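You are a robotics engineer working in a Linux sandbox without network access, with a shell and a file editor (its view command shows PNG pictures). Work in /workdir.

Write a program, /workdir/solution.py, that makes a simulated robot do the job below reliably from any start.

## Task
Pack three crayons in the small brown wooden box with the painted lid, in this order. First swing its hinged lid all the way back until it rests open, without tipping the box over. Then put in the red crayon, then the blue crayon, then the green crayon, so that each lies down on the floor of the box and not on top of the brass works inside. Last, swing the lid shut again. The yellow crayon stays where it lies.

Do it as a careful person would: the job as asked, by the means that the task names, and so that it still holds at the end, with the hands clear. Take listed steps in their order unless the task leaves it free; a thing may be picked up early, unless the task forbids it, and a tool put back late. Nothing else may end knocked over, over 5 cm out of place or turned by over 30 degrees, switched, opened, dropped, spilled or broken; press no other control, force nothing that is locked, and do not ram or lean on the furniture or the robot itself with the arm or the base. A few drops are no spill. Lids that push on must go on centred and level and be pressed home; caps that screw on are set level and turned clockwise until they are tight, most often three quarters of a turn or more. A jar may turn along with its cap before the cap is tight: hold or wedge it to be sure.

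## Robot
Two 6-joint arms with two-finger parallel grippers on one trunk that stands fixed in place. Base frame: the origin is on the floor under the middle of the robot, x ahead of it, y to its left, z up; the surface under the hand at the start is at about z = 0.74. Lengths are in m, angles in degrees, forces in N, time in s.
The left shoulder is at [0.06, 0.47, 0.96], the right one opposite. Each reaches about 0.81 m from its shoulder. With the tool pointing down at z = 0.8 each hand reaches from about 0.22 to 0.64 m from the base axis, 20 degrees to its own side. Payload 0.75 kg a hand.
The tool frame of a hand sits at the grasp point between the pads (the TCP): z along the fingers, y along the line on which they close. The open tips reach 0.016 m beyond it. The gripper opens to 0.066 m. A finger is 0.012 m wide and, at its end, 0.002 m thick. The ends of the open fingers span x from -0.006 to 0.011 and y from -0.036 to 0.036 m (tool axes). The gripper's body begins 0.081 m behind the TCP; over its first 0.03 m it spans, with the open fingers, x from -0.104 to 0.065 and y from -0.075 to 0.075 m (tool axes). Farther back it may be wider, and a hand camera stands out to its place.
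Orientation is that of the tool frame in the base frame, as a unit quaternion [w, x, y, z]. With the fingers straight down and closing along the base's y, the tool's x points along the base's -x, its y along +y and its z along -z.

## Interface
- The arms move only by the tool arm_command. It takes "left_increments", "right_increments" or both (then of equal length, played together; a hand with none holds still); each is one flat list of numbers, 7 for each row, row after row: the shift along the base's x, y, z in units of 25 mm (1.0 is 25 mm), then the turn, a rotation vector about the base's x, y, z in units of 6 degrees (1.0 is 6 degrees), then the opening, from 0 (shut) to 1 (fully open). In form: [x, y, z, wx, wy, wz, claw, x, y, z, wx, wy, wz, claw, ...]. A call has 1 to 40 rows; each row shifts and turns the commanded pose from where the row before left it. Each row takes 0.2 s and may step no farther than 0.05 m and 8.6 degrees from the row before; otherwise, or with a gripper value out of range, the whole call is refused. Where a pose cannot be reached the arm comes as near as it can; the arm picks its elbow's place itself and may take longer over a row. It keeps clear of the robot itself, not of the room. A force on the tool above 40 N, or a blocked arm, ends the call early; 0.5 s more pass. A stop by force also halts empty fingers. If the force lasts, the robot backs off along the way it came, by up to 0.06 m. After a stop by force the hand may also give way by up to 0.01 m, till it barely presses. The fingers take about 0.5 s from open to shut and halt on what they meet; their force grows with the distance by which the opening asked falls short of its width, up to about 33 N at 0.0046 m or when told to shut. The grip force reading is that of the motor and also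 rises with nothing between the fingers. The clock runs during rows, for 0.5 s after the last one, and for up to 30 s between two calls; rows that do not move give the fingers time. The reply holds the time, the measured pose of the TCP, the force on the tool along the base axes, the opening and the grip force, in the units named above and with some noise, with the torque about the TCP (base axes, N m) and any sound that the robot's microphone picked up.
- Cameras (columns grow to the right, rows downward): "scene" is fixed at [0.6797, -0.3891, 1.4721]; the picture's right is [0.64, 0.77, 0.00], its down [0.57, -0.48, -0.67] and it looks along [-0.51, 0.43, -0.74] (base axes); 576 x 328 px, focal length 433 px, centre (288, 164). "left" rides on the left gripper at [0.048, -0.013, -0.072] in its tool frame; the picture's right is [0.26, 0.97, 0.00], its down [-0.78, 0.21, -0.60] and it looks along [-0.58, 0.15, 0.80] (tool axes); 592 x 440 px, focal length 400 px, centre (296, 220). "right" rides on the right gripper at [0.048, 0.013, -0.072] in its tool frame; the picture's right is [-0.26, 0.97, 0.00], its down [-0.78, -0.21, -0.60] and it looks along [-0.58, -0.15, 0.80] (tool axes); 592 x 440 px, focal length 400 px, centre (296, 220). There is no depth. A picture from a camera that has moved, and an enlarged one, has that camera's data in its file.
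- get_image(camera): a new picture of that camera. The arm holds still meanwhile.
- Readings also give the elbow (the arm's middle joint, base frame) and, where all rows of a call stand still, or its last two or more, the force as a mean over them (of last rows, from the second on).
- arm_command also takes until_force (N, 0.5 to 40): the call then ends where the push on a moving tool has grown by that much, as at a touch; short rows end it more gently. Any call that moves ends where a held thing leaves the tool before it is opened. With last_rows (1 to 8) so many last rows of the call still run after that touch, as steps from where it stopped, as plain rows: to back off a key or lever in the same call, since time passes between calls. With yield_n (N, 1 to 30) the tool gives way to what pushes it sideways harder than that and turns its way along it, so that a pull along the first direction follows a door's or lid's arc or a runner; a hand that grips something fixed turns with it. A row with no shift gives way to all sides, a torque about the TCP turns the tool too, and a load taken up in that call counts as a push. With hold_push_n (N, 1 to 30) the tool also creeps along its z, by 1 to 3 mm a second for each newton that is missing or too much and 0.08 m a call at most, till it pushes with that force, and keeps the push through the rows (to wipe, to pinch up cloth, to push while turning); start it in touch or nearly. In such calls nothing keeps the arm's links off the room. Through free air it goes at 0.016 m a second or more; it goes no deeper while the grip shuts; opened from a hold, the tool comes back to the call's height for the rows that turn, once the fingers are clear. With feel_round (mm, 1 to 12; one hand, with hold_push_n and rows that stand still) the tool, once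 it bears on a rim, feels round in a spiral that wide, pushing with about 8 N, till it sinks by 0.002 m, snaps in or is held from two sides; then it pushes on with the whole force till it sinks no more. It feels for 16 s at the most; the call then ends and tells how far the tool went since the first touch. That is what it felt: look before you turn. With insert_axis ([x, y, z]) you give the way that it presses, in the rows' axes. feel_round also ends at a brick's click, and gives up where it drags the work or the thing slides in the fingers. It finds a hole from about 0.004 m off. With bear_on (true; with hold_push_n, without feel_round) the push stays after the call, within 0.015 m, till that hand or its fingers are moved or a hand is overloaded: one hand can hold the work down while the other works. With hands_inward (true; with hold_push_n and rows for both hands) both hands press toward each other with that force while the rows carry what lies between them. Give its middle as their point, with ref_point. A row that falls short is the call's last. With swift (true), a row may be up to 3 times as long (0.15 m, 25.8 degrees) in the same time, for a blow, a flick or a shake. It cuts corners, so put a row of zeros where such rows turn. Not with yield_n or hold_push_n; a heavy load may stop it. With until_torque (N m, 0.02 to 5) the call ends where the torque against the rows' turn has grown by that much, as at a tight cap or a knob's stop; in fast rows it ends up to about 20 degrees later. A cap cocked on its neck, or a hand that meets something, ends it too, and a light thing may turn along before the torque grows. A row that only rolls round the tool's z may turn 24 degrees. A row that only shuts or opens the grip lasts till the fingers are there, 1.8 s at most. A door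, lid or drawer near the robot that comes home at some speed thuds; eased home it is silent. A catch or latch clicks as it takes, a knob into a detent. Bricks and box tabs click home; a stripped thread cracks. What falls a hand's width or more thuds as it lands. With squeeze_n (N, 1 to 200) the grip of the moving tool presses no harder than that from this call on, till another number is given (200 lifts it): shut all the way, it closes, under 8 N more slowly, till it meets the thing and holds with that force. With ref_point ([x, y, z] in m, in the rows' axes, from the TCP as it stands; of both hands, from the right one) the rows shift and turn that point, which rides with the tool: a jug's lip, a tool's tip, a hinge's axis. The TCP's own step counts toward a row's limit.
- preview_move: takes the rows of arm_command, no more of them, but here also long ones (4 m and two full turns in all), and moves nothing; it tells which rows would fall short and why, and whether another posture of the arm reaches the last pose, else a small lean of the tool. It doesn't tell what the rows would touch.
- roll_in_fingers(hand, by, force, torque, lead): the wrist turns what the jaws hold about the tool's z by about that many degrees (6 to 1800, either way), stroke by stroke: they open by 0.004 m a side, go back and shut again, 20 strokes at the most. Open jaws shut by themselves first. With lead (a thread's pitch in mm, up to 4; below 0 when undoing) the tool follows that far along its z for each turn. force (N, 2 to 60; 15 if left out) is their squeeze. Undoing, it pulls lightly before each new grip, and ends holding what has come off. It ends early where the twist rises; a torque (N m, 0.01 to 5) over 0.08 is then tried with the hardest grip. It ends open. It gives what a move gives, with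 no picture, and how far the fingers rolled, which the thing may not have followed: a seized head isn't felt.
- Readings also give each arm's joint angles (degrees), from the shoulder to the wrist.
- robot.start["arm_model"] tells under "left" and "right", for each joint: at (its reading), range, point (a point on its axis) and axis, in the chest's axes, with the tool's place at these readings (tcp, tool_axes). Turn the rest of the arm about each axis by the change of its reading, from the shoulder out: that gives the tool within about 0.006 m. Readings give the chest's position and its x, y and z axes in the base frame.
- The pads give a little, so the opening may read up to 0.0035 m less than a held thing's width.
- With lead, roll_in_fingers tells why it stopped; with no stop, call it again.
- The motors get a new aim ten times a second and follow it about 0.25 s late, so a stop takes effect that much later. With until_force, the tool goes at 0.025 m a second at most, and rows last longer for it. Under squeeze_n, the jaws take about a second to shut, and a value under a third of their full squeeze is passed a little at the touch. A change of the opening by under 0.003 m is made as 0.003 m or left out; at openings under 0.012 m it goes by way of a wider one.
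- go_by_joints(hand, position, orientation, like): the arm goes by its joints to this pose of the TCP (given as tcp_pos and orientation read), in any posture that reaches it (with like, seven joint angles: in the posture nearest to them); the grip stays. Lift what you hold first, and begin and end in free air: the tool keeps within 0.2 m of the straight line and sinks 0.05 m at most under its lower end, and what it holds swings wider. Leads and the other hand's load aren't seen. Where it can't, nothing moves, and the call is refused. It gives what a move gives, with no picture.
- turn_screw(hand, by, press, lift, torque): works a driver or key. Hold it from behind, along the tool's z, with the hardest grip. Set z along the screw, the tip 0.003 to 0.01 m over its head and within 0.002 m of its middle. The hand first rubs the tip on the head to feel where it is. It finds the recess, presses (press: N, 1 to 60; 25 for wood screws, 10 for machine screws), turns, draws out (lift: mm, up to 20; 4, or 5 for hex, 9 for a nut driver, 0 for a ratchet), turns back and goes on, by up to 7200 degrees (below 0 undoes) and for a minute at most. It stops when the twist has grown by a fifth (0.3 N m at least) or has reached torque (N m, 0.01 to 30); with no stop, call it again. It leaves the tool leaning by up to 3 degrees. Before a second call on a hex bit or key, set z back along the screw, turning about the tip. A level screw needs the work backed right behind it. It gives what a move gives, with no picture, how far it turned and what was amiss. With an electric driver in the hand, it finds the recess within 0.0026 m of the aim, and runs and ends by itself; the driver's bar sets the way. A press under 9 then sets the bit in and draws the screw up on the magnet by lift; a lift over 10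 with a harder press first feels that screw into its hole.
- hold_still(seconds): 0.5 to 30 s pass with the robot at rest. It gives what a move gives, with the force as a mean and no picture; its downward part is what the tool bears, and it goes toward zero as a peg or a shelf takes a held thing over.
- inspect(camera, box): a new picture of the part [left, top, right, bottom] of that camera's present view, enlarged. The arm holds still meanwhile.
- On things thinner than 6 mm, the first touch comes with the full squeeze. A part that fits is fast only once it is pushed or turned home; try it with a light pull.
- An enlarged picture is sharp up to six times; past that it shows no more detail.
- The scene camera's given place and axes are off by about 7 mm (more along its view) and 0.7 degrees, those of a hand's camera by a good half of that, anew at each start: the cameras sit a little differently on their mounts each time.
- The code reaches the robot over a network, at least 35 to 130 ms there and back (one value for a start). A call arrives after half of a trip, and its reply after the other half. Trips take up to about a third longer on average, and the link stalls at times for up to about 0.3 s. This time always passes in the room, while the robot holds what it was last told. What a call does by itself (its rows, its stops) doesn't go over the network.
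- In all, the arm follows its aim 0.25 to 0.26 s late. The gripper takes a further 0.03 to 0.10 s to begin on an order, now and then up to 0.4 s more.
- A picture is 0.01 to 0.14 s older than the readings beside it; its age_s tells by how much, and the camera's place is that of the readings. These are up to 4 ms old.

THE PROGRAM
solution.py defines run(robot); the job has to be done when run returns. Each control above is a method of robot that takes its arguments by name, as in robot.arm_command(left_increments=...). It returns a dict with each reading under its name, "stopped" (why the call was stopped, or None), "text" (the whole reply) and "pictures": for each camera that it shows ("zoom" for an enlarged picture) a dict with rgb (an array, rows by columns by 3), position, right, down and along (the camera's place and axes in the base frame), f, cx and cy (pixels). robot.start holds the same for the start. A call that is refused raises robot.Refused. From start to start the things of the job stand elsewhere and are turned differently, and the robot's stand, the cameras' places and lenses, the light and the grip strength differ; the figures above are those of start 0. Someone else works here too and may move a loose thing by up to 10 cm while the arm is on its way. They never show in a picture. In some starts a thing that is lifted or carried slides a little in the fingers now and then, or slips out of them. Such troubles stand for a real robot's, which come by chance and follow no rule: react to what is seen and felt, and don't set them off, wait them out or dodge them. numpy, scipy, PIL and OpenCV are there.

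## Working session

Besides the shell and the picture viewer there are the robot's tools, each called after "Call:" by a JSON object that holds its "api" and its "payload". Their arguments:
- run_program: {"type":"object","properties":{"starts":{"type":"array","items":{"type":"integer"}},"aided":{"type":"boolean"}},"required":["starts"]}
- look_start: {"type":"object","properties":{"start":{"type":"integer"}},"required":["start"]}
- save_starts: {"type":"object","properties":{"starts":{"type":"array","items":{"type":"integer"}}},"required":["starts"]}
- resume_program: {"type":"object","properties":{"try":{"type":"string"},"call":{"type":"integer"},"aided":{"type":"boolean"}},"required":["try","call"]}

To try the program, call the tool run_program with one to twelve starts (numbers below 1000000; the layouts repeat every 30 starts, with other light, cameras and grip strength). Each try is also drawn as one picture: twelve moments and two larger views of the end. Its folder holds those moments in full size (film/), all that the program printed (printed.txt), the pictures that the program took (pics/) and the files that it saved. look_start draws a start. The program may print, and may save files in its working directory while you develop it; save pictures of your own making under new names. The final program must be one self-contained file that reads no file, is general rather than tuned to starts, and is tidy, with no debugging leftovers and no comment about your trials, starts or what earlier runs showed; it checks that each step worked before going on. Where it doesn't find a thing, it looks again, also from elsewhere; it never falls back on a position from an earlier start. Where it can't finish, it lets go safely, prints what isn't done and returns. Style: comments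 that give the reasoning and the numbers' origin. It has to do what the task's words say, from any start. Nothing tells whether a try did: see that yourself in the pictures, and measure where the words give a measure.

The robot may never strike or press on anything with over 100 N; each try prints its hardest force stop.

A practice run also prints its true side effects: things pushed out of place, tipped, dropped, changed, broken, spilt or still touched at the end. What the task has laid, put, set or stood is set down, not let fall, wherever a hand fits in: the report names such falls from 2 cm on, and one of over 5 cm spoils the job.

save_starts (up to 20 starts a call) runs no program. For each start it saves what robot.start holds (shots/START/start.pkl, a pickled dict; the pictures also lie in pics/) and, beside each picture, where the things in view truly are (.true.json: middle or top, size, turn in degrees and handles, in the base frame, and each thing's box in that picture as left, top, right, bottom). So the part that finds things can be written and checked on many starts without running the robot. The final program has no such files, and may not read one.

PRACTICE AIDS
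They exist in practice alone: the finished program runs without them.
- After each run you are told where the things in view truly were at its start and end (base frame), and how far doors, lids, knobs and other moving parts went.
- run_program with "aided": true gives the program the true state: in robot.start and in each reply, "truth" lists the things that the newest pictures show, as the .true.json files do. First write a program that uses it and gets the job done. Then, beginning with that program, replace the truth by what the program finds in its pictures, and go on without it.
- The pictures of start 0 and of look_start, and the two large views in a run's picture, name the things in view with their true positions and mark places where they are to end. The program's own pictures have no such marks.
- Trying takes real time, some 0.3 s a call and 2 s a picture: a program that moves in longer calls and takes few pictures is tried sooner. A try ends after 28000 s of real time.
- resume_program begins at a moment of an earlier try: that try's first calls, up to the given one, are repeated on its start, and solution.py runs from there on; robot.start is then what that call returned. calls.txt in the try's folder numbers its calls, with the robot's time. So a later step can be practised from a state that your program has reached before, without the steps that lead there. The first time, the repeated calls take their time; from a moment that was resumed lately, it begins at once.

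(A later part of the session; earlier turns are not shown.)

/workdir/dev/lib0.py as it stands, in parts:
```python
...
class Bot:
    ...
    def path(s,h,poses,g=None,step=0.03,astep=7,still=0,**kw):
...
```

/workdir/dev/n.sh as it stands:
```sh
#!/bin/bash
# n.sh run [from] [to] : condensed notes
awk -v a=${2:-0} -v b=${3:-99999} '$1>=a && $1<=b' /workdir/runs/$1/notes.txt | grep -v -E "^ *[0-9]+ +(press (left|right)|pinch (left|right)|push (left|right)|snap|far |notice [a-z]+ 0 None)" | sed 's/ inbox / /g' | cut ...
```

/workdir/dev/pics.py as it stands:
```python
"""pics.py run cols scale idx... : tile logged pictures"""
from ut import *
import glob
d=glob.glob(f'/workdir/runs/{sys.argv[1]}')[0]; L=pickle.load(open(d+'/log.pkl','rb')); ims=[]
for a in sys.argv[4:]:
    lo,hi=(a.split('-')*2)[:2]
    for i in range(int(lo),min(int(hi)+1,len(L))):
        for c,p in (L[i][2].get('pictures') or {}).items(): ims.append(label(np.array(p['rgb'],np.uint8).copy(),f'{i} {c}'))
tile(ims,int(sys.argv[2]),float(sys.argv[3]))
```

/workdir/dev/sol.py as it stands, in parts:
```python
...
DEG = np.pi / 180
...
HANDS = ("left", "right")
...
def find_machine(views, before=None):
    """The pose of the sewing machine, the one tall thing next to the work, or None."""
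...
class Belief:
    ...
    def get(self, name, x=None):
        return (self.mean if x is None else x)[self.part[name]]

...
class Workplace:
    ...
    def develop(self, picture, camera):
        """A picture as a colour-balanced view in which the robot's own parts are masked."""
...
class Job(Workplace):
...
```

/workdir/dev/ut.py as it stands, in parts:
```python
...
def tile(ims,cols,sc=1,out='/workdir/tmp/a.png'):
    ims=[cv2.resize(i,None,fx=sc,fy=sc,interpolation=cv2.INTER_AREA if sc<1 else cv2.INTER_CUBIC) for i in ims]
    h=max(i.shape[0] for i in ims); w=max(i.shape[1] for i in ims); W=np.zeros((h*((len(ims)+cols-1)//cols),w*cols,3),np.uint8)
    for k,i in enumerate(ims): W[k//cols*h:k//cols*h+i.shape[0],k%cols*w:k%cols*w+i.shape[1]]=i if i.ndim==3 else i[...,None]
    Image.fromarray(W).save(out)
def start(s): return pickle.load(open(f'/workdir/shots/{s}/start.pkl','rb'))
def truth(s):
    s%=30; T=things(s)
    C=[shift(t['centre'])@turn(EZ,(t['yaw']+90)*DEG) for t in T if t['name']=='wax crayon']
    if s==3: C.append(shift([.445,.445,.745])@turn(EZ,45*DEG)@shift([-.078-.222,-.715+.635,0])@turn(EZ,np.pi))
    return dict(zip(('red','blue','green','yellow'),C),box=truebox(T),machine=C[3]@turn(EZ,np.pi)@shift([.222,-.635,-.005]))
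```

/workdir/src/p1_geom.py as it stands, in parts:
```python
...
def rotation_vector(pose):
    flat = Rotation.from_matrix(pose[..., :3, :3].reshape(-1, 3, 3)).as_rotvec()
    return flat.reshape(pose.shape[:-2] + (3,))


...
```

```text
truly, at the end (base frame, m): music box lid middle [0.59, -0.02, 0.816], turned to -0.0 degrees (shut 0.0, open 100.0); wax crayon middle [0.556, 0.0, 0.765], turned 150.0 degrees; music box middle [0.591, -0.021, 0.775], turned -121.0 degrees; wax crayon middle [0.629, -0.034, 0.765], turned 151.0 degrees; wax crayon middle [0.558, -0.079, 0.765], turned 59.0 degrees; sewing run button middle [0.505, -0.31, 0.93], slid to -0.0 (shut 0.0, open 0.003); bobbin winder middle [0.56, -0.54, 1.014], slid to 0.0 (shut 0.0, open 0.02); stitch dial middle [0.485, -0.565, 0.9], turned to 0.0 degrees (shut 0.0, open 180.0); sewing machine middle [0.552, -0.415, 0.876], turned -90.0 degrees; cotton patch middle [0.37, 0.5, 0.74], its own corners [[0.27, 0.6, 0.74], [0.27, 0.4, 0.74], [0.47, 0.4, 0.74], [0.47, 0.6, 0.74]], 100% lying open; sewing hand wheel middle [0.56, -0.634, 0.945], turned to 0.0 degrees (shut 0.0, open 360.0); sewing machine switch middle [0.456, -0.565, 0.77], turned to -10.0 degrees (shut -10.0, open 10.0); wool ball middle [0.482, 0.318, 0.767], turned 90.0 degrees; presser foot middle [0.571, -0.264, 0.858], slid to 0.0003 (shut 0.0, open 0.016); wax crayon middle [0.33, 0.22, 0.745], turned 90.0 degrees; wool winder crank middle [0.578, 0.355, 0.795], turned to 0.0 degrees (shut 0.0, open 360.0)
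truly, parts that move: music box lid turns from 0 (shut) to 100 (open) degrees: -0 at the start, -0 to 100 on the way, -0 at the end; sewing run button slides from 0 (shut) to 3 (open) mm: -0 at the start, -0 to -0 on the way, -0 at the end; winder cone turns from 0 (shut) to 360 (open) degrees: 0 at the start, 0 to 0 on the way, 0 at the end; wool winder crank turns from 0 (shut) to 360 (open) degrees: 0 at the start, 0 to 0 on the way, 0 at the end; presser foot slides from 0 (shut) to 16 (open) mm: 0.3 at the start, 0.3 to 0.3 on the way, 0.3 at the end; music box crank turns from 0 (shut) to 360 (open) degrees: -0 at the start, -0.2 to -0 on the way, -0.2 at the end; lantern crank turns from 0 (shut) to 360 (open) degrees: -0 at the start, -0 to -0 on the way, -0 at the end; lantern switch turns from -10 (shut) to 10 (open) degrees: -10 at the start, -10 to -10 on the way, -10 at the end
Setback: the green crayon has slid in the fingers
calls 212 cpu 158

start 1330: the program ran to its end; ended at 21 s after 8 calls; force stops 2, the hardest at 40 N; side effects: sewing machine was pushed out of place; picture: runs/039_start1330/film.png
truly, at the start (base frame, m): music box lid middle [0.527, -0.074, 0.816], turned to -0.0 degrees (shut 0.0, open 100.0); wax crayon middle [0.304, -0.071, 0.745], turned -11.0 degrees; music box middle [0.527, -0.073, 0.775], turned -7.0 degrees; wax crayon middle [0.216, 0.229, 0.745], turned 66.0 degrees; wax crayon middle [0.247, 0.086, 0.745], turned -21.0 degrees; sewing run button middle [0.455, -0.26, 0.93], slid to -0.0 (shut 0.0, open 0.003); presser foot middle [0.521, -0.214, 0.858], slid to 0.0003 (shut 0.0, open 0.016); wool ball middle [0.433, 0.274, 0.764], turned 91.0 degrees; wax crayon middle [0.28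, 0.27, 0.745], turned 90.0 degrees; sewing machine middle [0.502, -0.365, 0.876], turned -90.0 degrees; wool ball middle [0.432, 0.368, 0.767], turned 90.0 degrees; winder cone middle [0.58, 0.35, 0.825], turned to 0.0 degrees (shut 0.0, open 360.0); bobbin winder middle [0.51, -0.49, 1.014], slid to 0.0 (shut 0.0, open 0.02); music box crank middle [0.625, -0.067, 0.769], turned to -0.0 degrees (shut 0.0, open 360.0); wool winder middle [0.58, 0.295, 0.765], turned -90.0 degrees
truly, at the end (base frame, m): music box lid middle [0.527, -0.074, 0.816], turned to -0.0 degrees (shut 0.0, open 100.0); music box middle [0.527, -0.073, 0.775], turned -7.0 degrees; wax crayon middle [0.216, 0.229, 0.745], turned 66.0 degrees; wax crayon middle [0.247, 0.086, 0.745], turned -21.0 degrees; bobbin winder middle [0.533, -0.529, 1.014], slid to 0.0 (shut 0.0, open 0.02); sewing run button middle [0.534, -0.293, 0.93], slid to -0.0 (shut 0.0, open 0.003); sewing machine middle [0.556, -0.406, 0.876], turned -104.0 degrees; presser foot middle [0.609, -0.264, 0.858], slid to 0.0004 (shut 0.0, open 0.016); stitch dial middle [0.454, -0.536, 0.9], turned to 0.0 degrees (shut 0.0, open 180.0); sewing machine plug middle [0.788, -0.53, 0.94], turned -90.0 degrees; sewing machine cord middle [0.734, -0.564, 0.787]; wool ball middle [0.432, 0.368, 0.767], turned 90.0 degrees; wax crayon middle [0.28, 0.27, 0.745], turned 90.0 degrees; cotton patch middle [0.32, 0.55, 0.74], its own corners [[0.22, 0.65, 0.74], [0.22, 0.45, 0.74], [0.42, 0.45, 0.74], [0.42, 0.65, 0.74]], 100% lying open; wool ball middle [0.433, 0.274, 0.764], turned 91.0 degrees; winder cone middle [0.58, 0.35, 0.825], turned to 0.0 degrees (shut 0.0, open 360.0)
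truly, parts that move: music box lid turns from 0 (shut) to 100 (open) degrees: -0 at the start, -0 to -0 on the way, -0 at the end; sewing run button slides from 0 (shut) to 3 (open) mm: -0 at the start, -0 to -0 on the way, -0 at the end; presser foot slides from 0 (shut) to 16 (open) mm: 0.3 at the start, 0.3 to 0.4 on the way, 0.4 at the end; winder cone turns from 0 (shut) to 360 (open) degrees: 0 at the start, 0 to 0 on the way, 0 at the end; bobbin winder slides from 0 (shut) to 20 (open) mm: 0 at the start, 0 to 0 on the way, 0 at the end; music box crank turns from 0 (shut) to 360 (open) degrees: -0 at the start, -0 to -0 on the way, -0 at the end; lantern switch turns from -10 (shut) to 10 (open) degrees: -10 at the start, -10 to -10 on the way, -10 at the end; stitch dial turns from 0 (shut) to 180 (open) degrees: 0 at the start, 0 to 0 on the way, 0 at the end
Not done: open the lid, pack the red crayon, pack the blue crayon, pack the green crayon, shut the lid
calls 9 cpu 4

start 1631: the program ran to its end; ended at 591 s after 211 calls; force stops 0; side effects: none; picture: runs/039_start1631/film.png
truly, at the start (base frame, m): music box lid middle [0.493, 0.111, 0.816], turned to -0.0 degrees (shut 0.0, open 100.0); wax crayon middle [0.341, -0.172, 0.745], turned 160.0 degrees; music box middle [0.494, 0.112, 0.775], turned -25.0 degrees; wax crayon middle [0.288, 0.188, 0.745], turned 8.0 degrees; wax crayon middle [0.3, -0.005, 0.745], turned -92.0 degrees; sewing run button middle [0.555, -0.26, 0.93], slid to -0.0 (shut 0.0, open 0.003); sewing needle bar middle [0.604, -0.255, 0.875], slid to 0.0004 (shut 0.0, open 0.022); presser foot middle [0.621, -0.214, 0.858], slid to 0.0003 (shut 0.0, open 0.016); wax crayon middle [0.38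, 0.27, 0.745], turned 90.0 degrees; wool ball middle [0.533, 0.274, 0.764], turned 91.0 degrees; music box crank middle [0.589, 0.088, 0.769], turned to -0.0 degrees (shut 0.0, open 360.0); wool ball middle [0.532, 0.368, 0.767], turned 90.0 degrees; sewing machine middle [0.602, -0.365, 0.876], turned -90.0 degrees
truly, at the end (base frame, m): music box lid middle [0.495, 0.116, 0.816], turned to -0.0 degrees (shut 0.0, open 100.0); music box middle [0.495, 0.117, 0.775], turned -26.0 degrees; wax crayon middle [0.473, 0.082, 0.765], turned 65.0 degrees; wax crayon middle [0.435, 0.144, 0.765], turned 154.0 degrees; stitch dial middle [0.535, -0.515, 0.9], turned to 0.0 degrees (shut 0.0, open 180.0); sewing hand wheel middle [0.61, -0.584, 0.945], turned to 0.0 degrees (shut 0.0, open 360.0); wax crayon middle [0.38, 0.27, 0.745], turned 90.0 degrees; sewing machine middle [0.602, -0.365, 0.876], turned -90.0 degrees; cotton patch middle [0.42, 0.55, 0.74], its own corners [[0.32, 0.65, 0.74], [0.32, 0.45, 0.74], [0.52, 0.45, 0.74], [0.52, 0.65, 0.74]], 100% lying open; sewing machine switch middle [0.506, -0.515, 0.77], turned to -10.0 degrees (shut -10.0, open 10.0); cotton reel middle [0.44, -0.65, 0.762], turned 90.0 degrees; wool ball middle [0.533, 0.274, 0.764], turned 91.0 degrees; presser foot middle [0.621, -0.214, 0.858], slid to 0.0003 (shut 0.0, open 0.016)
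truly, parts that move: music box lid turns from 0 (shut) to 100 (open) degrees: -0 at the start, -0 to 100 on the way, -0 at the end; sewing run button slides from 0 (shut) to 3 (open) mm: -0 at the start, -0 to -0 on the way, -0 at the end; sewing needle bar slides from 0 (shut) to 22 (open) mm: 0.4 at the start, 0.4 to 0.4 on the way, 0.4 at the end; presser foot slides from 0 (shut) to 16 (open) mm: 0.3 at the start, 0.3 to 0.3 on the way, 0.3 at the end; music box crank turns from 0 (shut) to 360 (open) degrees: -0 at the start, -0 to -0 on the way, -0 at the end; wool winder crank turns from 0 (shut) to 360 (open) degrees: 0 at the start, 0 to 0 on the way, 0 at the end; sewing machine switch turns from -10 (shut) to 10 (open) degrees: -10 at the start, -10 to -10 on the way, -10 at the end; stitch dial turns from 0 (shut) to 180 (open) degrees: 0 at the start, 0 to 0 on the way, 0 at the end
Setback: the red crayon has slid in the fingers
calls 212 cpu 149

start 1932: the program ran to its end; ended at 610 s after 200 calls; force stops 0; side effects: none; picture: runs/039_start1932/film.png
truly, at the start (base frame, m): music box lid middle [0.547, 0.028, 0.816], turned to -0.0 degrees (shut 0.0, open 100.0); wax crayon middle [0.221, -0.127, 0.745], turned -107.0 degrees; music box middle [0.546, 0.027, 0.775], turned 116.0 degrees; wax crayon middle [0.253, 0.315, 0.745], turned -94.0 degrees; wax crayon middle [0.286, 0.11, 0.745], turned 123.0 degrees; wool ball middle [0.433, 0.274, 0.764], turned 91.0 degrees; music box crank middle [0.488, 0.106, 0.769], turned to -0.0 degrees (shut 0.0, open 360.0); wool ball middle [0.431, 0.368, 0.767], turned 90.0 degrees; wax crayon middle [0.28, 0.27, 0.745], turned 90.0 degrees; winder cone middle [0.58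, 0.35, 0.825], turned to 0.0 degrees (shut 0.0, open 360.0); wool winder crank middle [0.528, 0.405, 0.795], turned to 0.0 degrees (shut 0.0, open 360.0); wool winder middle [0.58, 0.295, 0.765], turned -90.0 degrees; presser foot middle [0.521, -0.214, 0.858], slid to 0.0003 (shut 0.0, open 0.016); cotton patch middle [0.32, 0.55, 0.74], its own corners [[0.22, 0.65, 0.74], [0.22, 0.45, 0.74], [0.42, 0.45, 0.74], [0.42, 0.65, 0.74]], 100% lying open; lantern switch middle [0.58, 0.541, 0.79], turned to -10.0 degrees (shut -10.0, open 10.0); sewing machine middle [0.503, -0.365, 0.876], turned -90.0 degrees
truly, at the end (base frame, m): music box lid middle [0.545, 0.028, 0.816], turned to -0.0 degrees (shut 0.0, open 100.0); wax crayon middle [0.578, 0.049, 0.765], turned 31.0 degrees; music box middle [0.544, 0.027, 0.775], turned 121.0 degrees; wax crayon middle [0.507, 0.011, 0.765], turned 33.0 degrees; wax crayon middle [0.511, 0.085, 0.765], turned -59.0 degrees; bobbin winder middle [0.51, -0.49, 1.014], slid to 0.0 (shut 0.0, open 0.02); stitch dial middle [0.435, -0.515, 0.9], turned to 0.0 degrees (shut 0.0, open 180.0); sewing hand wheel middle [0.51, -0.583, 0.945], turned to 0.0 degrees (shut 0.0, open 360.0); sewing machine middle [0.503, -0.365, 0.876], turned -90.0 degrees; sewing needle bar middle [0.504, -0.255, 0.875], slid to 0.0004 (shut 0.0, open 0.022); sewing machine switch middle [0.406, -0.515, 0.77], turned to -10.0 degrees (shut -10.0, open 10.0); wool ball middle [0.431, 0.368, 0.767], turned 90.0 degrees; cotton patch middle [0.32, 0.55, 0.74], its own corners [[0.22, 0.65, 0.74], [0.22, 0.45, 0.74], [0.42, 0.45, 0.74], [0.42, 0.65, 0.74]], 100% lying open; wool winder crank middle [0.528, 0.405, 0.795], turned to 0.0 degrees (shut 0.0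, open 360.0); wax crayon middle [0.28, 0.27, 0.745], turned 90.0 degrees; presser foot middle [0.521, -0.214, 0.858], slid to 0.0003 (shut 0.0, open 0.016)
truly, parts that move: music box lid turns from 0 (shut) to 100 (open) degrees: -0 at the start, -0 to 100 on the way, -0 at the end; music box crank turns from 0 (shut) to 360 (open) degrees: -0 at the start, -0 to -0 on the way, -0 at the end; winder cone turns from 0 (shut) to 360 (open) degrees: 0 at the start, 0 to 0 on the way, 0 at the end; wool winder crank turns from 0 (shut) to 360 (open) degrees: 0 at the start, 0 to 0 on the way, 0 at the end; presser foot slides from 0 (shut) to 16 (open) mm: 0.3 at the start, 0.3 to 0.3 on the way, 0.3 at the end; lantern switch turns from -10 (shut) to 10 (open) degrees: -10 at the start, -10 to -10 on the way, -10 at the end; lantern crank turns from 0 (shut) to 360 (open) degrees: -0 at the start, -0 to -0 on the way, -0 at the end; bobbin winder slides from 0 (shut) to 20 (open) mm: 0 at the start, 0 to 0 on the way, 0 at the end
calls 201 cpu 173

start 2233: the program ran to its end; ended at 598 s after 214 calls; force stops 0; side effects: none; picture: runs/039_start2233/film.png
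truly, at the start (base frame, m): music box lid middle [0.568, -0.117, 0.816], turned to -0.0 degrees (shut 0.0, open 100.0); wax crayon middle [0.402, -0.172, 0.745], turned 66.0 degrees; music box middle [0.568, -0.116, 0.775], turned 13.0 degrees; wax crayon middle [0.386, 0.138, 0.745], turned -98.0 degrees; wax crayon middle [0.319, -0.139, 0.745], turned -164.0 degrees; sewing run button middle [0.555, -0.36, 0.93], slid to -0.0 (shut 0.0, open 0.003); wax crayon middle [0.38, 0.17, 0.745], turned 90.0 degrees; wool ball middle [0.533, 0.174, 0.764], turned 91.0 degrees; presser foot middle [0.621, -0.314, 0.858], slid to 0.0003 (shut 0.0, open 0.016); wool ball middle [0.531, 0.268, 0.767], turned 90.0 degrees; wool winder crank middle [0.628, 0.305, 0.795], turned to 0.0 degrees (shut 0.0, open 360.0); winder cone middle [0.68, 0.25, 0.825], turned to 0.0 degrees (shut 0.0, open 360.0); sewing machine middle [0.603, -0.465, 0.876], turned -90.0 degrees; music box crank middle [0.658, -0.077, 0.769], turned to -0.0 degrees (shut 0.0, open 360.0); wool winder middle [0.68, 0.195, 0.765], turned -90.0 degrees
truly, at the end (base frame, m): music box lid middle [0.566, -0.107, 0.816], turned to -0.0 degrees (shut 0.0, open 100.0); music box middle [0.566, -0.105, 0.775], turned 8.0 degrees; wax crayon middle [0.572, -0.146, 0.765], turned 98.0 degrees; wax crayon middle [0.5, -0.116, 0.765], turned -172.0 degrees; sewing run button middle [0.555, -0.36, 0.93], slid to -0.0 (shut 0.0, open 0.003); stitch dial middle [0.535, -0.615, 0.9], turned to 0.0 degrees (shut 0.0, open 180.0); cotton patch middle [0.42, 0.45, 0.74], its own corners [[0.32, 0.55, 0.74], [0.32, 0.35, 0.74], [0.52, 0.35, 0.74], [0.52, 0.55, 0.74]], 100% lying open; sewing machine middle [0.603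, -0.465, 0.876], turned -90.0 degrees; presser foot middle [0.621, -0.314, 0.858], slid to 0.0003 (shut 0.0, open 0.016); sewing machine switch middle [0.506, -0.615, 0.77], turned to -10.0 degrees (shut -10.0, open 10.0); wax crayon middle [0.38, 0.17, 0.745], turned 90.0 degrees
truly, parts that move: music box lid turns from 0 (shut) to 100 (open) degrees: -0 at the start, -0 to 100 on the way, -0 at the end; sewing run button slides from 0 (shut) to 3 (open) mm: -0 at the start, -0 to -0 on the way, -0 at the end; presser foot slides from 0 (shut) to 16 (open) mm: 0.3 at the start, 0.3 to 0.3 on the way, 0.3 at the end; wool winder crank turns from 0 (shut) to 360 (open) degrees: 0 at the start, 0 to 0 on the way, 0 at the end; winder cone turns from 0 (shut) to 360 (open) degrees: 0 at the start, 0 to 0 on the way, 0 at the end; music box crank turns from 0 (shut) to 360 (open) degrees: -0 at the start, -0.1 to -0 on the way, -0.1 at the end; stitch dial turns from 0 (shut) to 180 (open) degrees: 0 at the start, 0 to 0 on the way, 0 at the end; sewing machine switch turns from -10 (shut) to 10 (open) degrees: -10 at the start, -10 to -10 on the way, -10 at the end
calls 215 cpu 147

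start 2534: the program ran to its end; ended at 744 s after 250 calls; force stops 0; side effects: none; picture: runs/039_start2534/film.png
truly, at the start (base frame, m): music box lid middle [0.573, -0.067, 0.816], turned to -0.0 degrees (shut 0.0, open 100.0); wax crayon middle [0.3, -0.278, 0.745], turned -91.0 degrees; music box middle [0.572, -0.066, 0.775], turned 27.0 degrees; wax crayon middle [0.261, 0.143, 0.745], turned -138.0 degrees; wax crayon middle [0.316, -0.122, 0.745], turned -51.0 degrees; sewing run button middle [0.505, -0.31, 0.93], slid to -0.0 (shut 0.0, open 0.003); wax crayon middle [0.33, 0.22, 0.745], turned 90.0 degrees; presser foot middle [0.571, -0.264, 0.858], slid to 0.0003 (shut 0.0, open 0.016); wool ball middle [0.483, 0.224, 0.764], turned 91.0 degrees; bobbin winder middle [0.56, -0.54, 1.014], slid to 0.0 (shut 0.0, open 0.02); sewing machine middle [0.553, -0.415, 0.876], turned -90.0 degrees
truly, at the end (base frame, m): music box lid middle [0.58, -0.041, 0.816], turned to -0.0 degrees (shut 0.0, open 100.0); music box middle [0.58, -0.04, 0.775], turned 29.0 degrees; wax crayon middle [0.595, -0.078, 0.765], turned 119.0 degrees; bobbin winder middle [0.56, -0.54, 1.014], slid to 0.0 (shut 0.0, open 0.02); stitch dial middle [0.485, -0.565, 0.9], turned to 0.0 degrees (shut 0.0, open 180.0); sewing machine middle [0.553, -0.415, 0.876], turned -90.0 degrees; sewing needle bar middle [0.554, -0.305, 0.875], slid to 0.0004 (shut 0.0, open 0.022); sewing hand wheel middle [0.56, -0.633, 0.945], turned to 0.0 degrees (shut 0.0, open 360.0); sewing machine switch middle [0.456, -0.565, 0.77], turned to -10.0 degrees (shut -10.0, open 10.0); presser foot middle [0.571, -0.264, 0.858], slid to 0.0003 (shut 0.0, open 0.016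); cotton reel middle [0.39, -0.7, 0.762], turned 90.0 degrees; cotton reel middle [0.44, -0.7, 0.762], turned 90.0 degrees
truly, parts that move: music box lid turns from 0 (shut) to 100 (open) degrees: -0 at the start, -0 to 100 on the way, -0 at the end; sewing run button slides from 0 (shut) to 3 (open) mm: -0 at the start, -0 to -0 on the way, -0 at the end; presser foot slides from 0 (shut) to 16 (open) mm: 0.3 at the start, 0.3 to 0.3 on the way, 0.3 at the end; bobbin winder slides from 0 (shut) to 20 (open) mm: 0 at the start, 0 to 0 on the way, 0 at the end; winder cone turns from 0 (shut) to 360 (open) degrees: 0 at the start, 0 to 0 on the way, 0 at the end; stitch dial turns from 0 (shut) to 180 (open) degrees: 0 at the start, 0 to 0 on the way, 0 at the end; wool winder crank turns from 0 (shut) to 360 (open) degrees: 0 at the start, 0 to 0 on the way, 0 at the end; lantern crank turns from 0 (shut) to 360 (open) degrees: -0 at the start, -0 to -0 on the way, -0 at the end
Setback: the fingers missed the tab
calls 251 cpu 186

start 2835: the program ran to its end; ended at 795 s after 227 calls; force stops 0; side effects: none; picture: runs/039_start2835/film.png
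truly, at the start (base frame, m): music box lid middle [0.584, -0.001, 0.816], turned to -0.0 degrees (shut 0.0, open 100.0); wax crayon middle [0.358, -0.025, 0.745], turned 92.0 degrees; music box middle [0.584, -0.002, 0.775], turned -173.0 degrees; wax crayon middle [0.271, 0.145, 0.745], turned -170.0 degrees; wax crayon middle [0.368, 0.055, 0.745], turned 167.0 degrees; sewing run button middle [0.505, -0.21, 0.93], slid to -0.0 (shut 0.0, open 0.003); presser foot middle [0.571, -0.164, 0.858], slid to 0.0003 (shut 0.0, open 0.016); music box crank middle [0.491, -0.031, 0.769], turned to -0.0 degrees (shut 0.0, open 360.0); wax crayon middle [0.33, 0.32, 0.745], turned 90.0 degrees; wool ball middle [0.483, 0.324, 0.764], turned 91.0 degrees; sewing machine middle [0.553, -0.315, 0.876], turned -90.0 degrees; wool ball middle [0.481, 0.418, 0.767], turned 90.0 degrees; bobbin winder middle [0.56, -0.44, 1.014], slid to 0.0 (shut 0.0, open 0.02); stitch dial middle [0.485, -0.465, 0.9], turned to 0.0 degrees (shut 0.0, open 180.0); winder cone middle [0.63, 0.4, 0.825], turned to 0.0 degrees (shut 0.0, open 360.0); wool winder middle [0.63, 0.345, 0.765], turned -90.0 degrees
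truly, at the end (base frame, m): music box lid middle [0.591, -0.072, 0.866], turned to 100.0 degrees (shut 0.0, open 100.0); music box middle [0.581, -0.002, 0.775], turned -172.0 degrees; wax crayon middle [0.579, -0.044, 0.765], turned 99.0 degrees; wax crayon middle [0.368, 0.055, 0.745], turned 167.0 degrees; stitch dial middle [0.485, -0.465, 0.9], turned to 0.0 degrees (shut 0.0, open 180.0); bobbin winder middle [0.56, -0.44, 1.014], slid to 0.0 (shut 0.0, open 0.02); sewing hand wheel middle [0.56, -0.533, 0.945], turned to 0.0 degrees (shut 0.0, open 360.0); sewing machine middle [0.553, -0.315, 0.876], turned -90.0 degrees; sewing machine switch middle [0.456, -0.465, 0.77], turned to -10.0 degrees (shut -10.0, open 10.0); cotton reel middle [0.39, -0.6, 0.762], turned 90.0 degrees; cotton reel middle [0.44, -0.6, 0.762], turned 90.0 degrees; cotton reel middle [0.49, -0.6, 0.762], turned 90.0 degrees; cotton reel middle [0.54, -0.6, 0.762], turned 90.0 degrees
truly, parts that move: music box lid turns from 0 (shut) to 100 (open) degrees: -0 at the start, -0 to 100 on the way, 100 at the end; sewing run button slides from 0 (shut) to 3 (open) mm: -0 at the start, -0 to -0 on the way, -0 at the end; presser foot slides from 0 (shut) to 16 (open) mm: 0.3 at the start, 0.3 to 0.3 on the way, 0.3 at the end; music box crank turns from 0 (shut) to 360 (open) degrees: -0 at the start, -0.5 to -0 on the way, -0.5 at the end; bobbin winder slides from 0 (shut) to 20 (open) mm: 0 at the start, 0 to 0 on the way, 0 at the end; stitch dial turns from 0 (shut) to 180 (open) degrees: 0 at the start, 0 to 0 on the way, 0 at the end; winder cone turns from 0 (shut) to 360 (open) degrees: 0 at the start, 0 to 0 on the way, 0 at the end; wool winder crank turns from 0 (shut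) to 360 (open) degrees: 0 at the start, 0 to 0 on the way, 0 at the end
Setback: no hand can bring the green crayon into the box
Setback: no hand can bring the green crayon into the box
Setback: no hand can bring the green crayon into the box
Setback: no hand can bring the green crayon into the box
Setback: no hand can bring the green crayon into the box
Setback: no hand can bring the green crayon into the box
Setback: no hand can bring the green crayon into the box
Setback: no hand can bring the green crayon into the box
Setback: no hand can bring the green crayon into the box
Setback: no hand can bring the green crayon into the box
Setback: no hand can bring the green crayon into the box
Setback: no hand can bring the green crayon into the box
Setback: no hand can bring the green crayon into the box
Setback: no hand can bring the green crayon into the box
Setback: no hand can bring the green crayon into the box
Setback: no hand can bring the green crayon into the box
Setback: no hand can bring the green crayon into the box
Setback: no hand can bring the green crayon into the box
Not done: pack the green crayon, shut the lid
calls 228 cpu 345

start 3136: the program ran to its end; ended at 675 s after 214 calls; force stops 1, the hardest at 40 N; side effects: none; picture: runs/039_start3136/film.png
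truly, at the start (base frame, m): music box lid middle [0.572, -0.006, 0.816], turned to -0.0 degrees (shut 0.0, open 100.0); wax crayon middle [0.316, -0.194, 0.745], turned -86.0 degrees; music box middle [0.572, -0.005, 0.775], turned -7.0 degrees; wax crayon middle [0.291, 0.237, 0.745], turned 29.0 degrees; wax crayon middle [0.34, -0.001, 0.745], turned 35.0 degrees; sewing run button middle [0.505, -0.21, 0.93], slid to -0.0 (shut 0.0, open 0.003); wax crayon middle [0.33, 0.32, 0.745], turned 90.0 degrees; wool ball middle [0.483, 0.324, 0.764], turned 91.0 degrees; presser foot middle [0.571, -0.164, 0.858], slid to 0.0003 (shut 0.0, open 0.016); wool ball middle [0.481, 0.418, 0.767], turned 90.0 degrees; sewing machine middle [0.553, -0.315, 0.876], turned -90.0 degrees
truly, at the end (base frame, m): music box lid middle [0.569, -0.006, 0.816], turned to -0.0 degrees (shut 0.0, open 100.0); music box middle [0.569, -0.005, 0.775], turned -11.0 degrees; wax crayon middle [0.572, 0.037, 0.765], turned 79.0 degrees; wax crayon middle [0.504, 0.006, 0.765], turned 169.0 degrees; stitch dial middle [0.485, -0.465, 0.9], turned to 0.0 degrees (shut 0.0, open 180.0); bobbin winder middle [0.56, -0.44, 1.014], slid to 0.0 (shut 0.0, open 0.02); sewing hand wheel middle [0.56, -0.533, 0.945], turned to 0.0 degrees (shut 0.0, open 360.0); sewing run button middle [0.505, -0.21, 0.93], slid to -0.0 (shut 0.0, open 0.003); wax crayon middle [0.33, 0.32, 0.745], turned 90.0 degrees; sewing machine middle [0.553, -0.315, 0.876], turned -90.0 degrees; sewing machine switch middle [0.456, -0.465, 0.77], turned to -10.0 degrees (shut -10.0, open 10.0); wool ball middle [0.481, 0.418, 0.767], turned 90.0 degrees; wool ball middle [0.483, 0.324, 0.764], turned 91.0 degrees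; cotton reel middle [0.39, -0.6, 0.762], turned 90.0 degrees; cotton patch middle [0.37, 0.6, 0.74], its own corners [[0.27, 0.7, 0.74], [0.27, 0.5, 0.74], [0.47, 0.5, 0.74], [0.47, 0.7, 0.74]], 100% lying open; sewing needle bar middle [0.554, -0.205, 0.875], slid to 0.0004 (shut 0.0, open 0.022)
truly, parts that move: music box lid turns from 0 (shut) to 100 (open) degrees: -0 at the start, -0 to 100 on the way, -0 at the end; sewing run button slides from 0 (shut) to 3 (open) mm: -0 at the start, -0 to -0 on the way, -0 at the end; presser foot slides from 0 (shut) to 16 (open) mm: 0.3 at the start, 0.3 to 0.3 on the way, 0.3 at the end; wool winder crank turns from 0 (shut) to 360 (open) degrees: 0 at the start, 0 to 0 on the way, 0 at the end; winder cone turns from 0 (shut) to 360 (open) degrees: 0 at the start, 0 to 0 on the way, 0 at the end; sewing machine switch turns from -10 (shut) to 10 (open) degrees: -10 at the start, -10 to -10 on the way, -10 at the end; stitch dial turns from 0 (shut) to 180 (open) degrees: 0 at the start, 0 to 0 on the way, 0 at the end; bobbin winder slides from 0 (shut) to 20 (open) mm: 0 at the start, 0 to 0 on the way, 0 at the end
calls 215 cpu 169

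start 3437: the program ran to its end; ended at 825 s after 273 calls; force stops 2, the hardest at 40 N; side effects: none; picture: runs/039_start3437/film.png
truly, at the start (base frame, m): music box lid middle [0.585, -0.05, 0.816], turned to -0.0 degrees (shut 0.0, open 100.0); wax crayon middle [0.276, -0.11, 0.745], turned 11.0 degrees; music box middle [0.584, -0.049, 0.775], turned 38.0 degrees; wax crayon middle [0.262, 0.107, 0.745], turned -170.0 degrees; wax crayon middle [0.295, -0.002, 0.745], turned 99.0 degrees; sewing run button middle [0.505, -0.26, 0.93], slid to -0.0 (shut 0.0, open 0.003); presser foot middle [0.571, -0.214, 0.858], slid to 0.0003 (shut 0.0, open 0.016); wax crayon middle [0.33, 0.27, 0.745], turned 90.0 degrees; bobbin winder middle [0.56, -0.49, 1.014], slid to 0.0 (shut 0.0, open 0.02); sewing machine middle [0.553, -0.365, 0.876], turned -90.0 degrees; wool ball middle [0.483, 0.274, 0.764], turned 91.0 degrees
truly, at the end (base frame, m): music box lid middle [0.573, -0.043, 0.816], turned to 0.4 degrees (shut 0.0, open 100.0); music box middle [0.572, -0.042, 0.775], turned 30.0 degrees; wax crayon middle [0.59, -0.079, 0.765], turned 120.0 degrees; wax crayon middle [0.514, -0.074, 0.765], turned -150.0 degrees; bobbin winder middle [0.56, -0.49, 1.014], slid to 0.0 (shut 0.0, open 0.02); stitch dial middle [0.485, -0.515, 0.9], turned to 0.0 degrees (shut 0.0, open 180.0); sewing hand wheel middle [0.56, -0.583, 0.945], turned to 0.0 degrees (shut 0.0, open 360.0); sewing machine middle [0.553, -0.365, 0.876], turned -90.0 degrees; sewing machine switch middle [0.456, -0.515, 0.77], turned to -10.0 degrees (shut -10.0, open 10.0); sewing needle bar middle [0.554, -0.255, 0.875], slid to 0.0004 (shut 0.0, open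 0.022); presser foot middle [0.571, -0.214, 0.858], slid to 0.0003 (shut 0.0, open 0.016); cotton reel middle [0.39, -0.65, 0.762], turned 90.0 degrees; cotton reel middle [0.44, -0.65, 0.762], turned 90.0 degrees
truly, parts that move: music box lid turns from 0 (shut) to 100 (open) degrees: -0 at the start, -0 to 100 on the way, 0.4 at the end; sewing run button slides from 0 (shut) to 3 (open) mm: -0 at the start, -0 to -0 on the way, -0 at the end; presser foot slides from 0 (shut) to 16 (open) mm: 0.3 at the start, 0.3 to 0.3 on the way, 0.3 at the end; bobbin winder slides from 0 (shut) to 20 (open) mm: 0 at the start, 0 to 0 on the way, 0 at the end; wool winder crank turns from 0 (shut) to 360 (open) degrees: 0 at the start, 0 to 0 on the way, 0 at the end; winder cone turns from 0 (shut) to 360 (open) degrees: 0 at the start, 0 to 0 on the way, 0 at the end; sewing machine switch turns from -10 (shut) to 10 (open) degrees: -10 at the start, -10 to -10 on the way, -10 at the end; stitch dial turns from 0 (shut) to 180 (open) degrees: 0 at the start, 0 to 0 on the way, 0 at the end
Setback: the blue crayon has slid in the fingers
Setback: the blue crayon cannot go in as it is held
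calls 274 cpu 217
```

```bash
cd /workdir; cat runs/039_start1330/notes.txt; cat > dev/t_a.py <<'E'
from ut import *
L=pickle.load(open('/workdir/runs/039_start1330/log.pkl','rb'))
for i,(n,k,o) in enumerate(L): print(i,n,[x for x in k if 'incr' in x],o['right_tcp_pos'],o['right_joint angles'],o['right_contact_force'],o.get('stopped'))
class R: start=L[0][2]
job=Job(R)
views=[job.develop(R.start['pictures'][c],c) for c in (*HANDS,'scene')]
M=find_machine(views); print(M)
tile([v.rgb.clip(0,255).astype(np.uint8) for v in views],3,.7)
E
python dev/t_a.py
```

```text
  4 route risk left 28.5
  5 route risk right 28.5
  6 route risk right 28.5
  8 ## Not done: open the lid, pack the red crayon, pack the blue crayon, pack the green crayon, shut the lid
0 start [] [0.3227, -0.1452, 1.0363] [51.0, 12.0, 0.0, 79.0, 0.0, 89.9, 50.9] [-0.2, 0.2, 0.6] None
1 go_by_joints [] [0.3226, -0.1452, 1.0363] [51.0, 12.0, 0.0, 79.0, 0.1, 89.9, 50.9] [-0.7, -0.4, -0.6] None
2 arm_command ['left_increments'] [0.3226, -0.1452, 1.0363] [51.0, 12.0, 0.0, 79.0, 0.1, 89.9, 50.9] [0.3, -0.9, -0.3] None
3 go_by_joints [] [0.323, -0.1455, 1.0363] [51.0, 12.0, 0.0, 79.0, 0.0, 89.9, 50.9] [-0.2, -1.8, -2.5] None
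4 arm_command ['right_increments'] [0.3228, -0.146, 1.0857] [51.0, 12.7, 0.0, 68.5, -0.1, 99.8, 50.9] [-12.7, -14.9, -12.0] None
5 arm_command ['left_increments'] [0.3232, -0.1452, 1.0866] [51.0, 12.8, 0.0, 68.2, -0.1, 99.9, 50.9] [-6.8, -9.0, -5.9] None
6 arm_command ['right_increments'] [0.5056, -0.2329, 1.01] [27.0, 29.8, 0.0, 56.7, 2.6, 92.3, 43.5] [-1.0, 0.4, 5.1] stopped in row 11 (right hand): the force on the tool passed its limit at 40 N (the readings are from after the stop); the commanded pose is now the measured one
7 go_by_joints [] [0.505, -0.2324, 1.0109] [27.1, 29.8, 0.0, 56.5, 2.6, 92.5, 43.6] [6.7, 4.2, 3.0] None
8 arm_command ['right_increments'] [0.5821, -0.3981, 1.0317] [6.7, 33.4, 0.0, 46.4, 3.0, 95.3, 32.6] [-25.3, -2.8, -9.5] stopped in row 10 (right hand): the force on the tool passed its limit at 40 N (the readings are from after the stop); the commanded pose is now the measured one
[[-1.      0.0043  0.      0.5069]
 [-0.0043 -1.      0.     -0.1354]
 [ 0.      0.      1.      0.74  ]
 [ 0.      0.      0.      1.    ]]
```

View /workdir/tmp/a.png

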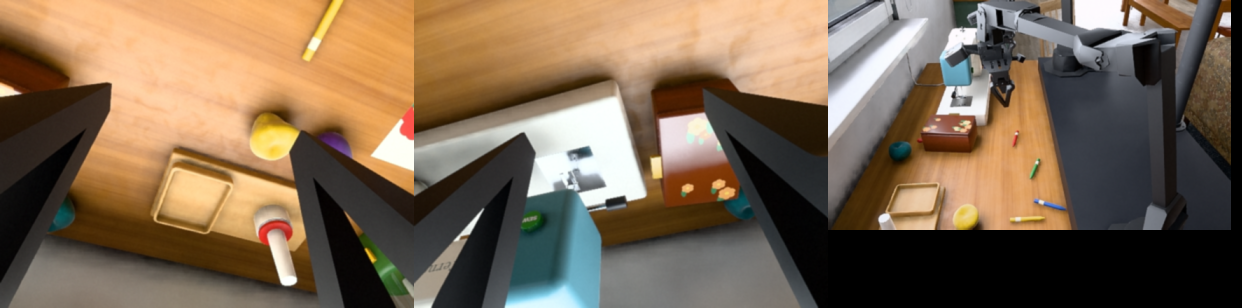

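```bash
cd /workdir; grep -E "machine|direct|relay|press (left|right)" runs/039_start2835/notes.txt | head -24 | cut -c1-130; echo; grep -E "machine|direct|relay|Setback" runs/039_start728/notes.txt | head -8 | cut -c1-130; echo; grep -h machine runs/039*/notes.txt | cut -c5- | awk '{printf "%s; ", $0}' | sed 's/machine//g; s/true//g'; echo; grep -E "route risk|view cost" runs/039*/notes.txt | sed 's/runs.039_start//; s/.notes.txt://' | tr '\n' ';'; python - <<'E'
import sys; sys.path.insert(0,'/workdir/dev')
from ut import *
print([int(round(rotation_vector(truth(s)['machine'])[2]/DEG)) for s in range(30)])
E
```

```text
  9 machine[0.558 -0.298 0.0369] true [0.553, -0.315, 0.876] 0.0
 13 machine[0.559 -0.298 0.114] true [0.553, -0.315, 0.876] 0.0
 55    press left crank end 0.648 [25.9 5 -90.6 7.61 66]
 55    press right crank end 0.839 [-9.01 6.99 -89.9 4.81 66]
 55    press left far end 34.6 [44.2 24.9 121 -11.5 28]
 55    press right far end 265 [-45 25 50 10 28]
 55 direct red 1 left front [-0.841 -9.98 -32.2] 5.85
 94    press left crank end 0.66 [26.2 4.9 -90.5 7.42 66]
 94    press right crank end 0.858 [-9.25 7.2 -89.7 5.26 66]
 94    press left far end 38.8 [44.7 25 121 -11.3 28]
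 94    press right far end 266 [-45 25 50 10 28]
 94 direct blue 0.853 left rear [-1 1.78 -30.4] -2.02
122    press left crank end 0.674 [26.6 4.85 -90.3 6.68 66]
122    press right crank end 0.864 [-9.45 7.09 -89.6 3.39 66]
122    press left far end 40.5 [45 25 121 -11 28]
122    press right far end 265 [-45 25 50 10 28]
122 direct green 8.94 left crank end [-0.661 -4.15 -32.5] 0.138
125    press left crank end 0.673 [26.5 4.99 -90.6 7.16 66]
125    press right crank end 0.843 [-8.4 7.19 -89.7 5.52 66]
125    press left far end 40.6 [45 25 121 -11 28]
125    press right far end 265 [-45 25 50 10 28]
125 direct green 8.94 left crank end [-0.236 -4.47 -32.8] 0.608
128    press left crank end 0.674 [26.5 4.91 -90.4 7.67 66]
128    press right crank end 0.844 [-8.94 7.08 -89.8 5.11 66]

  9 machine[0.501 -0.313 0.0641] true [0.503, -0.315, 0.876] 0.0
 14 machine[0.505 -0.312 0.00307] true [0.503, -0.315, 0.876] 0.0
 68 direct red 0.483 left rear [-0.543 5.82 -35] 5.05
 99 direct red 30.3 left front [-0.471 -13.8 -35] -24.6
101 relay 30.2 left left [-0.417 -14.1 -35] -24.3 [0.327 0.124 0.745 1 -0]
101 ## Setback: no hand can bring the red crayon into the box
123 direct blue 0.57 left front [-0.952 8.4 -35] 7.97
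150 direct green 0.43 left far end [-0.718 4.54 -35] -0.0413

[0.554 -0.403 0.535]; [0.563 -0.399 0.849]; [0.563 -0.399 0.849]; [0.591 -0.352 0.728]; [0.587 -0.35 1.29]; [0.61 -0.359 -0.194]  [0.602, -0.365, 0.876] 0.0; [0.623 -0.351 -0.355]  [0.602, -0.365, 0.876] 0.0; [0.501 -0.362 0.334]  [0.503, -0.365, 0.876] 0.0; [0.505 -0.365 0.334]  [0.503, -0.365, 0.876] 0.0; [0.614 -0.475 0.446]  [0.603, -0.465, 0.876] 0.0; [0.621 -0.481 0.626]  [0.603, -0.465, 0.876] 0.0; [0.569 -0.411 0.825]  [0.553, -0.415, 0.876] 0.0; [0.574 -0.411 0.836]  [0.553, -0.415, 0.876] 0.0; [0.558 -0.298 0.0369]  [0.553, -0.315, 0.876] 0.0; [0.559 -0.298 0.114]  [0.553, -0.315, 0.876] 0.0; [0.549 -0.308 -0.361]  [0.553, -0.315, 0.876] 0.0; [0.552 -0.308 -0.326]  [0.553, -0.315, 0.876] 0.0; [0.552 -0.312 -0.326]  [0.553, -0.315, 0.876] 0.0; [0.553 -0.371 -0.206]  [0.553, -0.365, 0.876] 0.0; [0.553 -0.371 -0.112]  [0.553, -0.365, 0.876] 0.0; [0.555 -0.305 0.00551]  [0.552, -0.315, 0.876] 0.0; [0.554 -0.303 0.184]  [0.552, -0.315, 0.876] 0.0; [0.501 -0.313 0.0641]  [0.503, -0.315, 0.876] 0.0; [0.505 -0.312 0.00307]  [0.503, -0.315, 0.876] 0.0; 
1330  4 route risk left 28.5;1330  5 route risk right 28.5;1330  6 route risk right 28.5;[0, 0, 0, 45, 0, 0, 0, 0, 0, 0, 0, 0, 0, 0, 0, 0, 0, 0, 0, 0, 0, 0, 0, 0, 0, 0, 0, 0, 0, 0]
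```

```bash
cd /workdir; W=120 dev/n.sh 039_start2534 0 95 | grep -v -E "notice|track scene"; cat dev/t_all.py; ls shots | wc -l
```

```text
  9 machine[0.569 -0.411 0.825] true [0.553, -0.415, 0.876] 0.0
  9 locate box 1.93 [0.814 0.814 0.86 0.741]
  9 plan lid True right 2.21 0 55
 14 track right 2 0.824 box [571 -64 27] lid 0.0 /[-0] err [-0.2 2.5] -0.0
 14 machine[0.574 -0.411 0.836] true [0.553, -0.415, 0.876] 0.0
 14 plan lid True right 1.72 0.0122 55
 20 track right 1 0.864 box [571 -65 27] lid 0.3 /[-0] err [-0.7 1.8] 0.0
 26 tab width 0.0057 miss [3.9 1.7 11.6] 0.9 F [0.7 -1.1 3.1]
 26 ## Setback: the fingers missed the tab
 33 track right 2 0.672 box [584 -56 35] lid 0.3 /[-0] err [-3.6 3] -0.7
 33 plan lid True right 2.12 0.339 55
 39 track right 1 0.861 box [586 -54 36] lid 0.9 /[-0] err [-1.4 3.6] -0.3
 45 tab width 0.0369 miss [2.7 0.5 6.8] 0.4 F [-15.8 -10.9 0.7]
 53 track right 2 0.895 box [578 -39 29] lid 46.1 /[45.2] err [-3 1.3] 0.4
 53 plan lid False right 0.335 46.1 100
 62 pushed miss [3.6 -2.2 2.5] 0.1 F [-12.6 -19.7 -0.5]
 68 track right 2 1.24 box [577 -38 29] lid 100.6 /[100] err [-1.6 2.3] 0.3
 68 ## Done: open the lid
 70 on table red 1 [-361 -69.2 5 -29.5 0] err [-3.4 4.2 0] yaw 1 dip 0/0
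 70 direct red 0.75 right rear [-0.612 -8.94 -35] -1.15
 73 hover 1 [-362 -69.4 5 -29.4 0] err [-3.5 3.9 0] yaw 1 dip 0/0
 76 down miss [0.6 -0.2 -1.1] 0.2 F [3.3 1.5 8.8]
 77 grip 0.0093 miss [1 -0.1 -1] 0.1 F [-1 0.6 0.5]
 78 entry 0.594 [-0.646 40.4 -31.9 47.1]
 83 hold [0.3 0.2 0.4 0.1 -0.4] [4.8 23.8 126 176 40.6] err [-4 1.6 1.5] yaw -22 dip 41/52 true [6 24 125] z [90 161]
 83 track right 1 0.61 box [577 -37 29] lid 99.9 /[100] err [-1.3 3.1] -0.0
 85 hold [0 0.1 0 0.1 -0.1] [-4.3 34.7 85.5 176 40.3] err [-3.3 2.3 1.5] yaw -22 dip 40/51 true [-4 34 84] z [48 119]
 85 track right 1 0.9 box [577 -37 29] lid 99.9 /[100] err [-1.3 3] -0.0
 89   in 0 miss [3.9 -0.6 0.9] 1.3 F [15.3 10.1 1.1]
 89 inserted box [577 -37 29] lid 99.9 /[100] err [-1.3 3] -0.0 [-9.8 36.2 56.1 174 40.2] err [-3.7 1.9 1.1] yaw -23 dip
from ut import *
for s in eval(sys.argv[1]):
    tr=truth(s); C=[tr[c] for c in('red','blue','green','yellow')]; room=Room(tr['box'],[0],tr['machine'],C); H=[h for h in HANDS if length((origin(tr['box'])-SHOULDER[h])[:2])<.8]
    o=f'{s}'
    for f,a,b in ((plan_pinch,0,55),(plan_push,55,100),(plan_push,100,0)): o+=f' {f.__name__[5:]} {min(f(room,h,a*DEG,b*DEG)[0] for h in H):.1f}'
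    room=Room(tr['box'],[LID_OPEN],tr['machine'],C[3:],C)
    for sl in SLOTS: o+=f' {sl[:2]} {min(plan_packing(room,h,sl)[0] for h in H):.1f}'+(f'/{min(plan_finger(room,h,sl)[0] for h in H):.1f}' if sl in ENDS else '')
    print(o,flush=True)
30
```

```bash
cd /workdir; W=175 dev/n.sh 039_start728 76 122 | grep -v -E "notice|track"; grep -h "pinch" runs/039_start2534/notes.txt; python dev/pics.py 039_start2534 3 0.66 16-40
```

```text
 78 hover 1 [-63.6 -191 5 -109 -0] err [3 0.9 0] yaw -0 dip -0/0
 80 down miss [0.3 0.2 -1.2] 0.2 F [-11.3 21.5 6.6]
 81 grip 0.0091 miss [0.4 -0.4 -0.8] 0.4 F [4 -6.7 -0.4]
 82 entry 0.333 [-0.492 40.6 -30.2 47]
 87 hold [0.3 -0 -0.5 -0 1.1] [6.1 25.5 130 177 39.6] err [0.6 -1.8 1.5] yaw -21 dip 40/50 true [8 27 128] z [93 163]
 89 hold [-0.1 -0.1 0.2 -0.1 -0.1] [-3.1 32.6 85.5 176 40.8] err [1.4 -1 1.5] yaw -21 dip 41/50 true [-2 33 84] z [49 120]
 90   in 0 miss [0 -2 2.8] 0.6 F [2.7 -4.4 8.1]
 90 inserted box [461 64 -31] lid 100.3 /[100] err [3.1 0.4] 0.6 [-11.8 36.5 57.8 175 40.6] err [1.8 -1 2.8] yaw -21 dip 41/50 true [-11 37 55] z [20 90] miss [0 -2 2.8] 0.6 F
 99 in box red 0.971 [0.2 39.2 42.5 -179 -0] err [1.4 -1.6 17.5] yaw 0 dip -0/0 true [1 40 25] z [20 31]
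 99 direct red 30.3 left front [-0.471 -13.8 -35] -24.6
101 relay 30.2 left left [-0.417 -14.1 -35] -24.3 [0.327 0.124 0.745 1 -0]
101 ## Setback: no hand can bring the red crayon into the box
106 on table red 0 [-333 370 5 -57.6 -0] err [89.6 233 0] yaw 91 dip -0/0
110 on table red 0 [4.8 48.4 5 -179 -0] err [10.2 3.8 -20] yaw 0 dip -0/0 true [1 40 25] z [20 31]
121 in box red 0.974 [0.3 41.4 27.3 180 1.5] err [2.5 0 2.3] yaw -1 dip 2/0 true [1 40 25] z [20 31]
121 ## Done: pack the red crayon
  9    pinch right 1.91 [-5 -21 -86 6 5 13 -28 -75 6 -1]
  9    pinch left 385 [-74 -11 97 6 13 -46 5 91 1 12]
 14    pinch right 1.72 [-4 -18 -87 5 6 3 -24 -80 6 4]
 14    pinch left 344 [-74 -10 96 6 13 -68 2 87 3 13]
 33    pinch right 2.12 [0 -26 -83 6 2 10 -31 -76 6 0]
 33    pinch left 371 [-74 -6 93 6 13 -49 6 96 1 -0]
```

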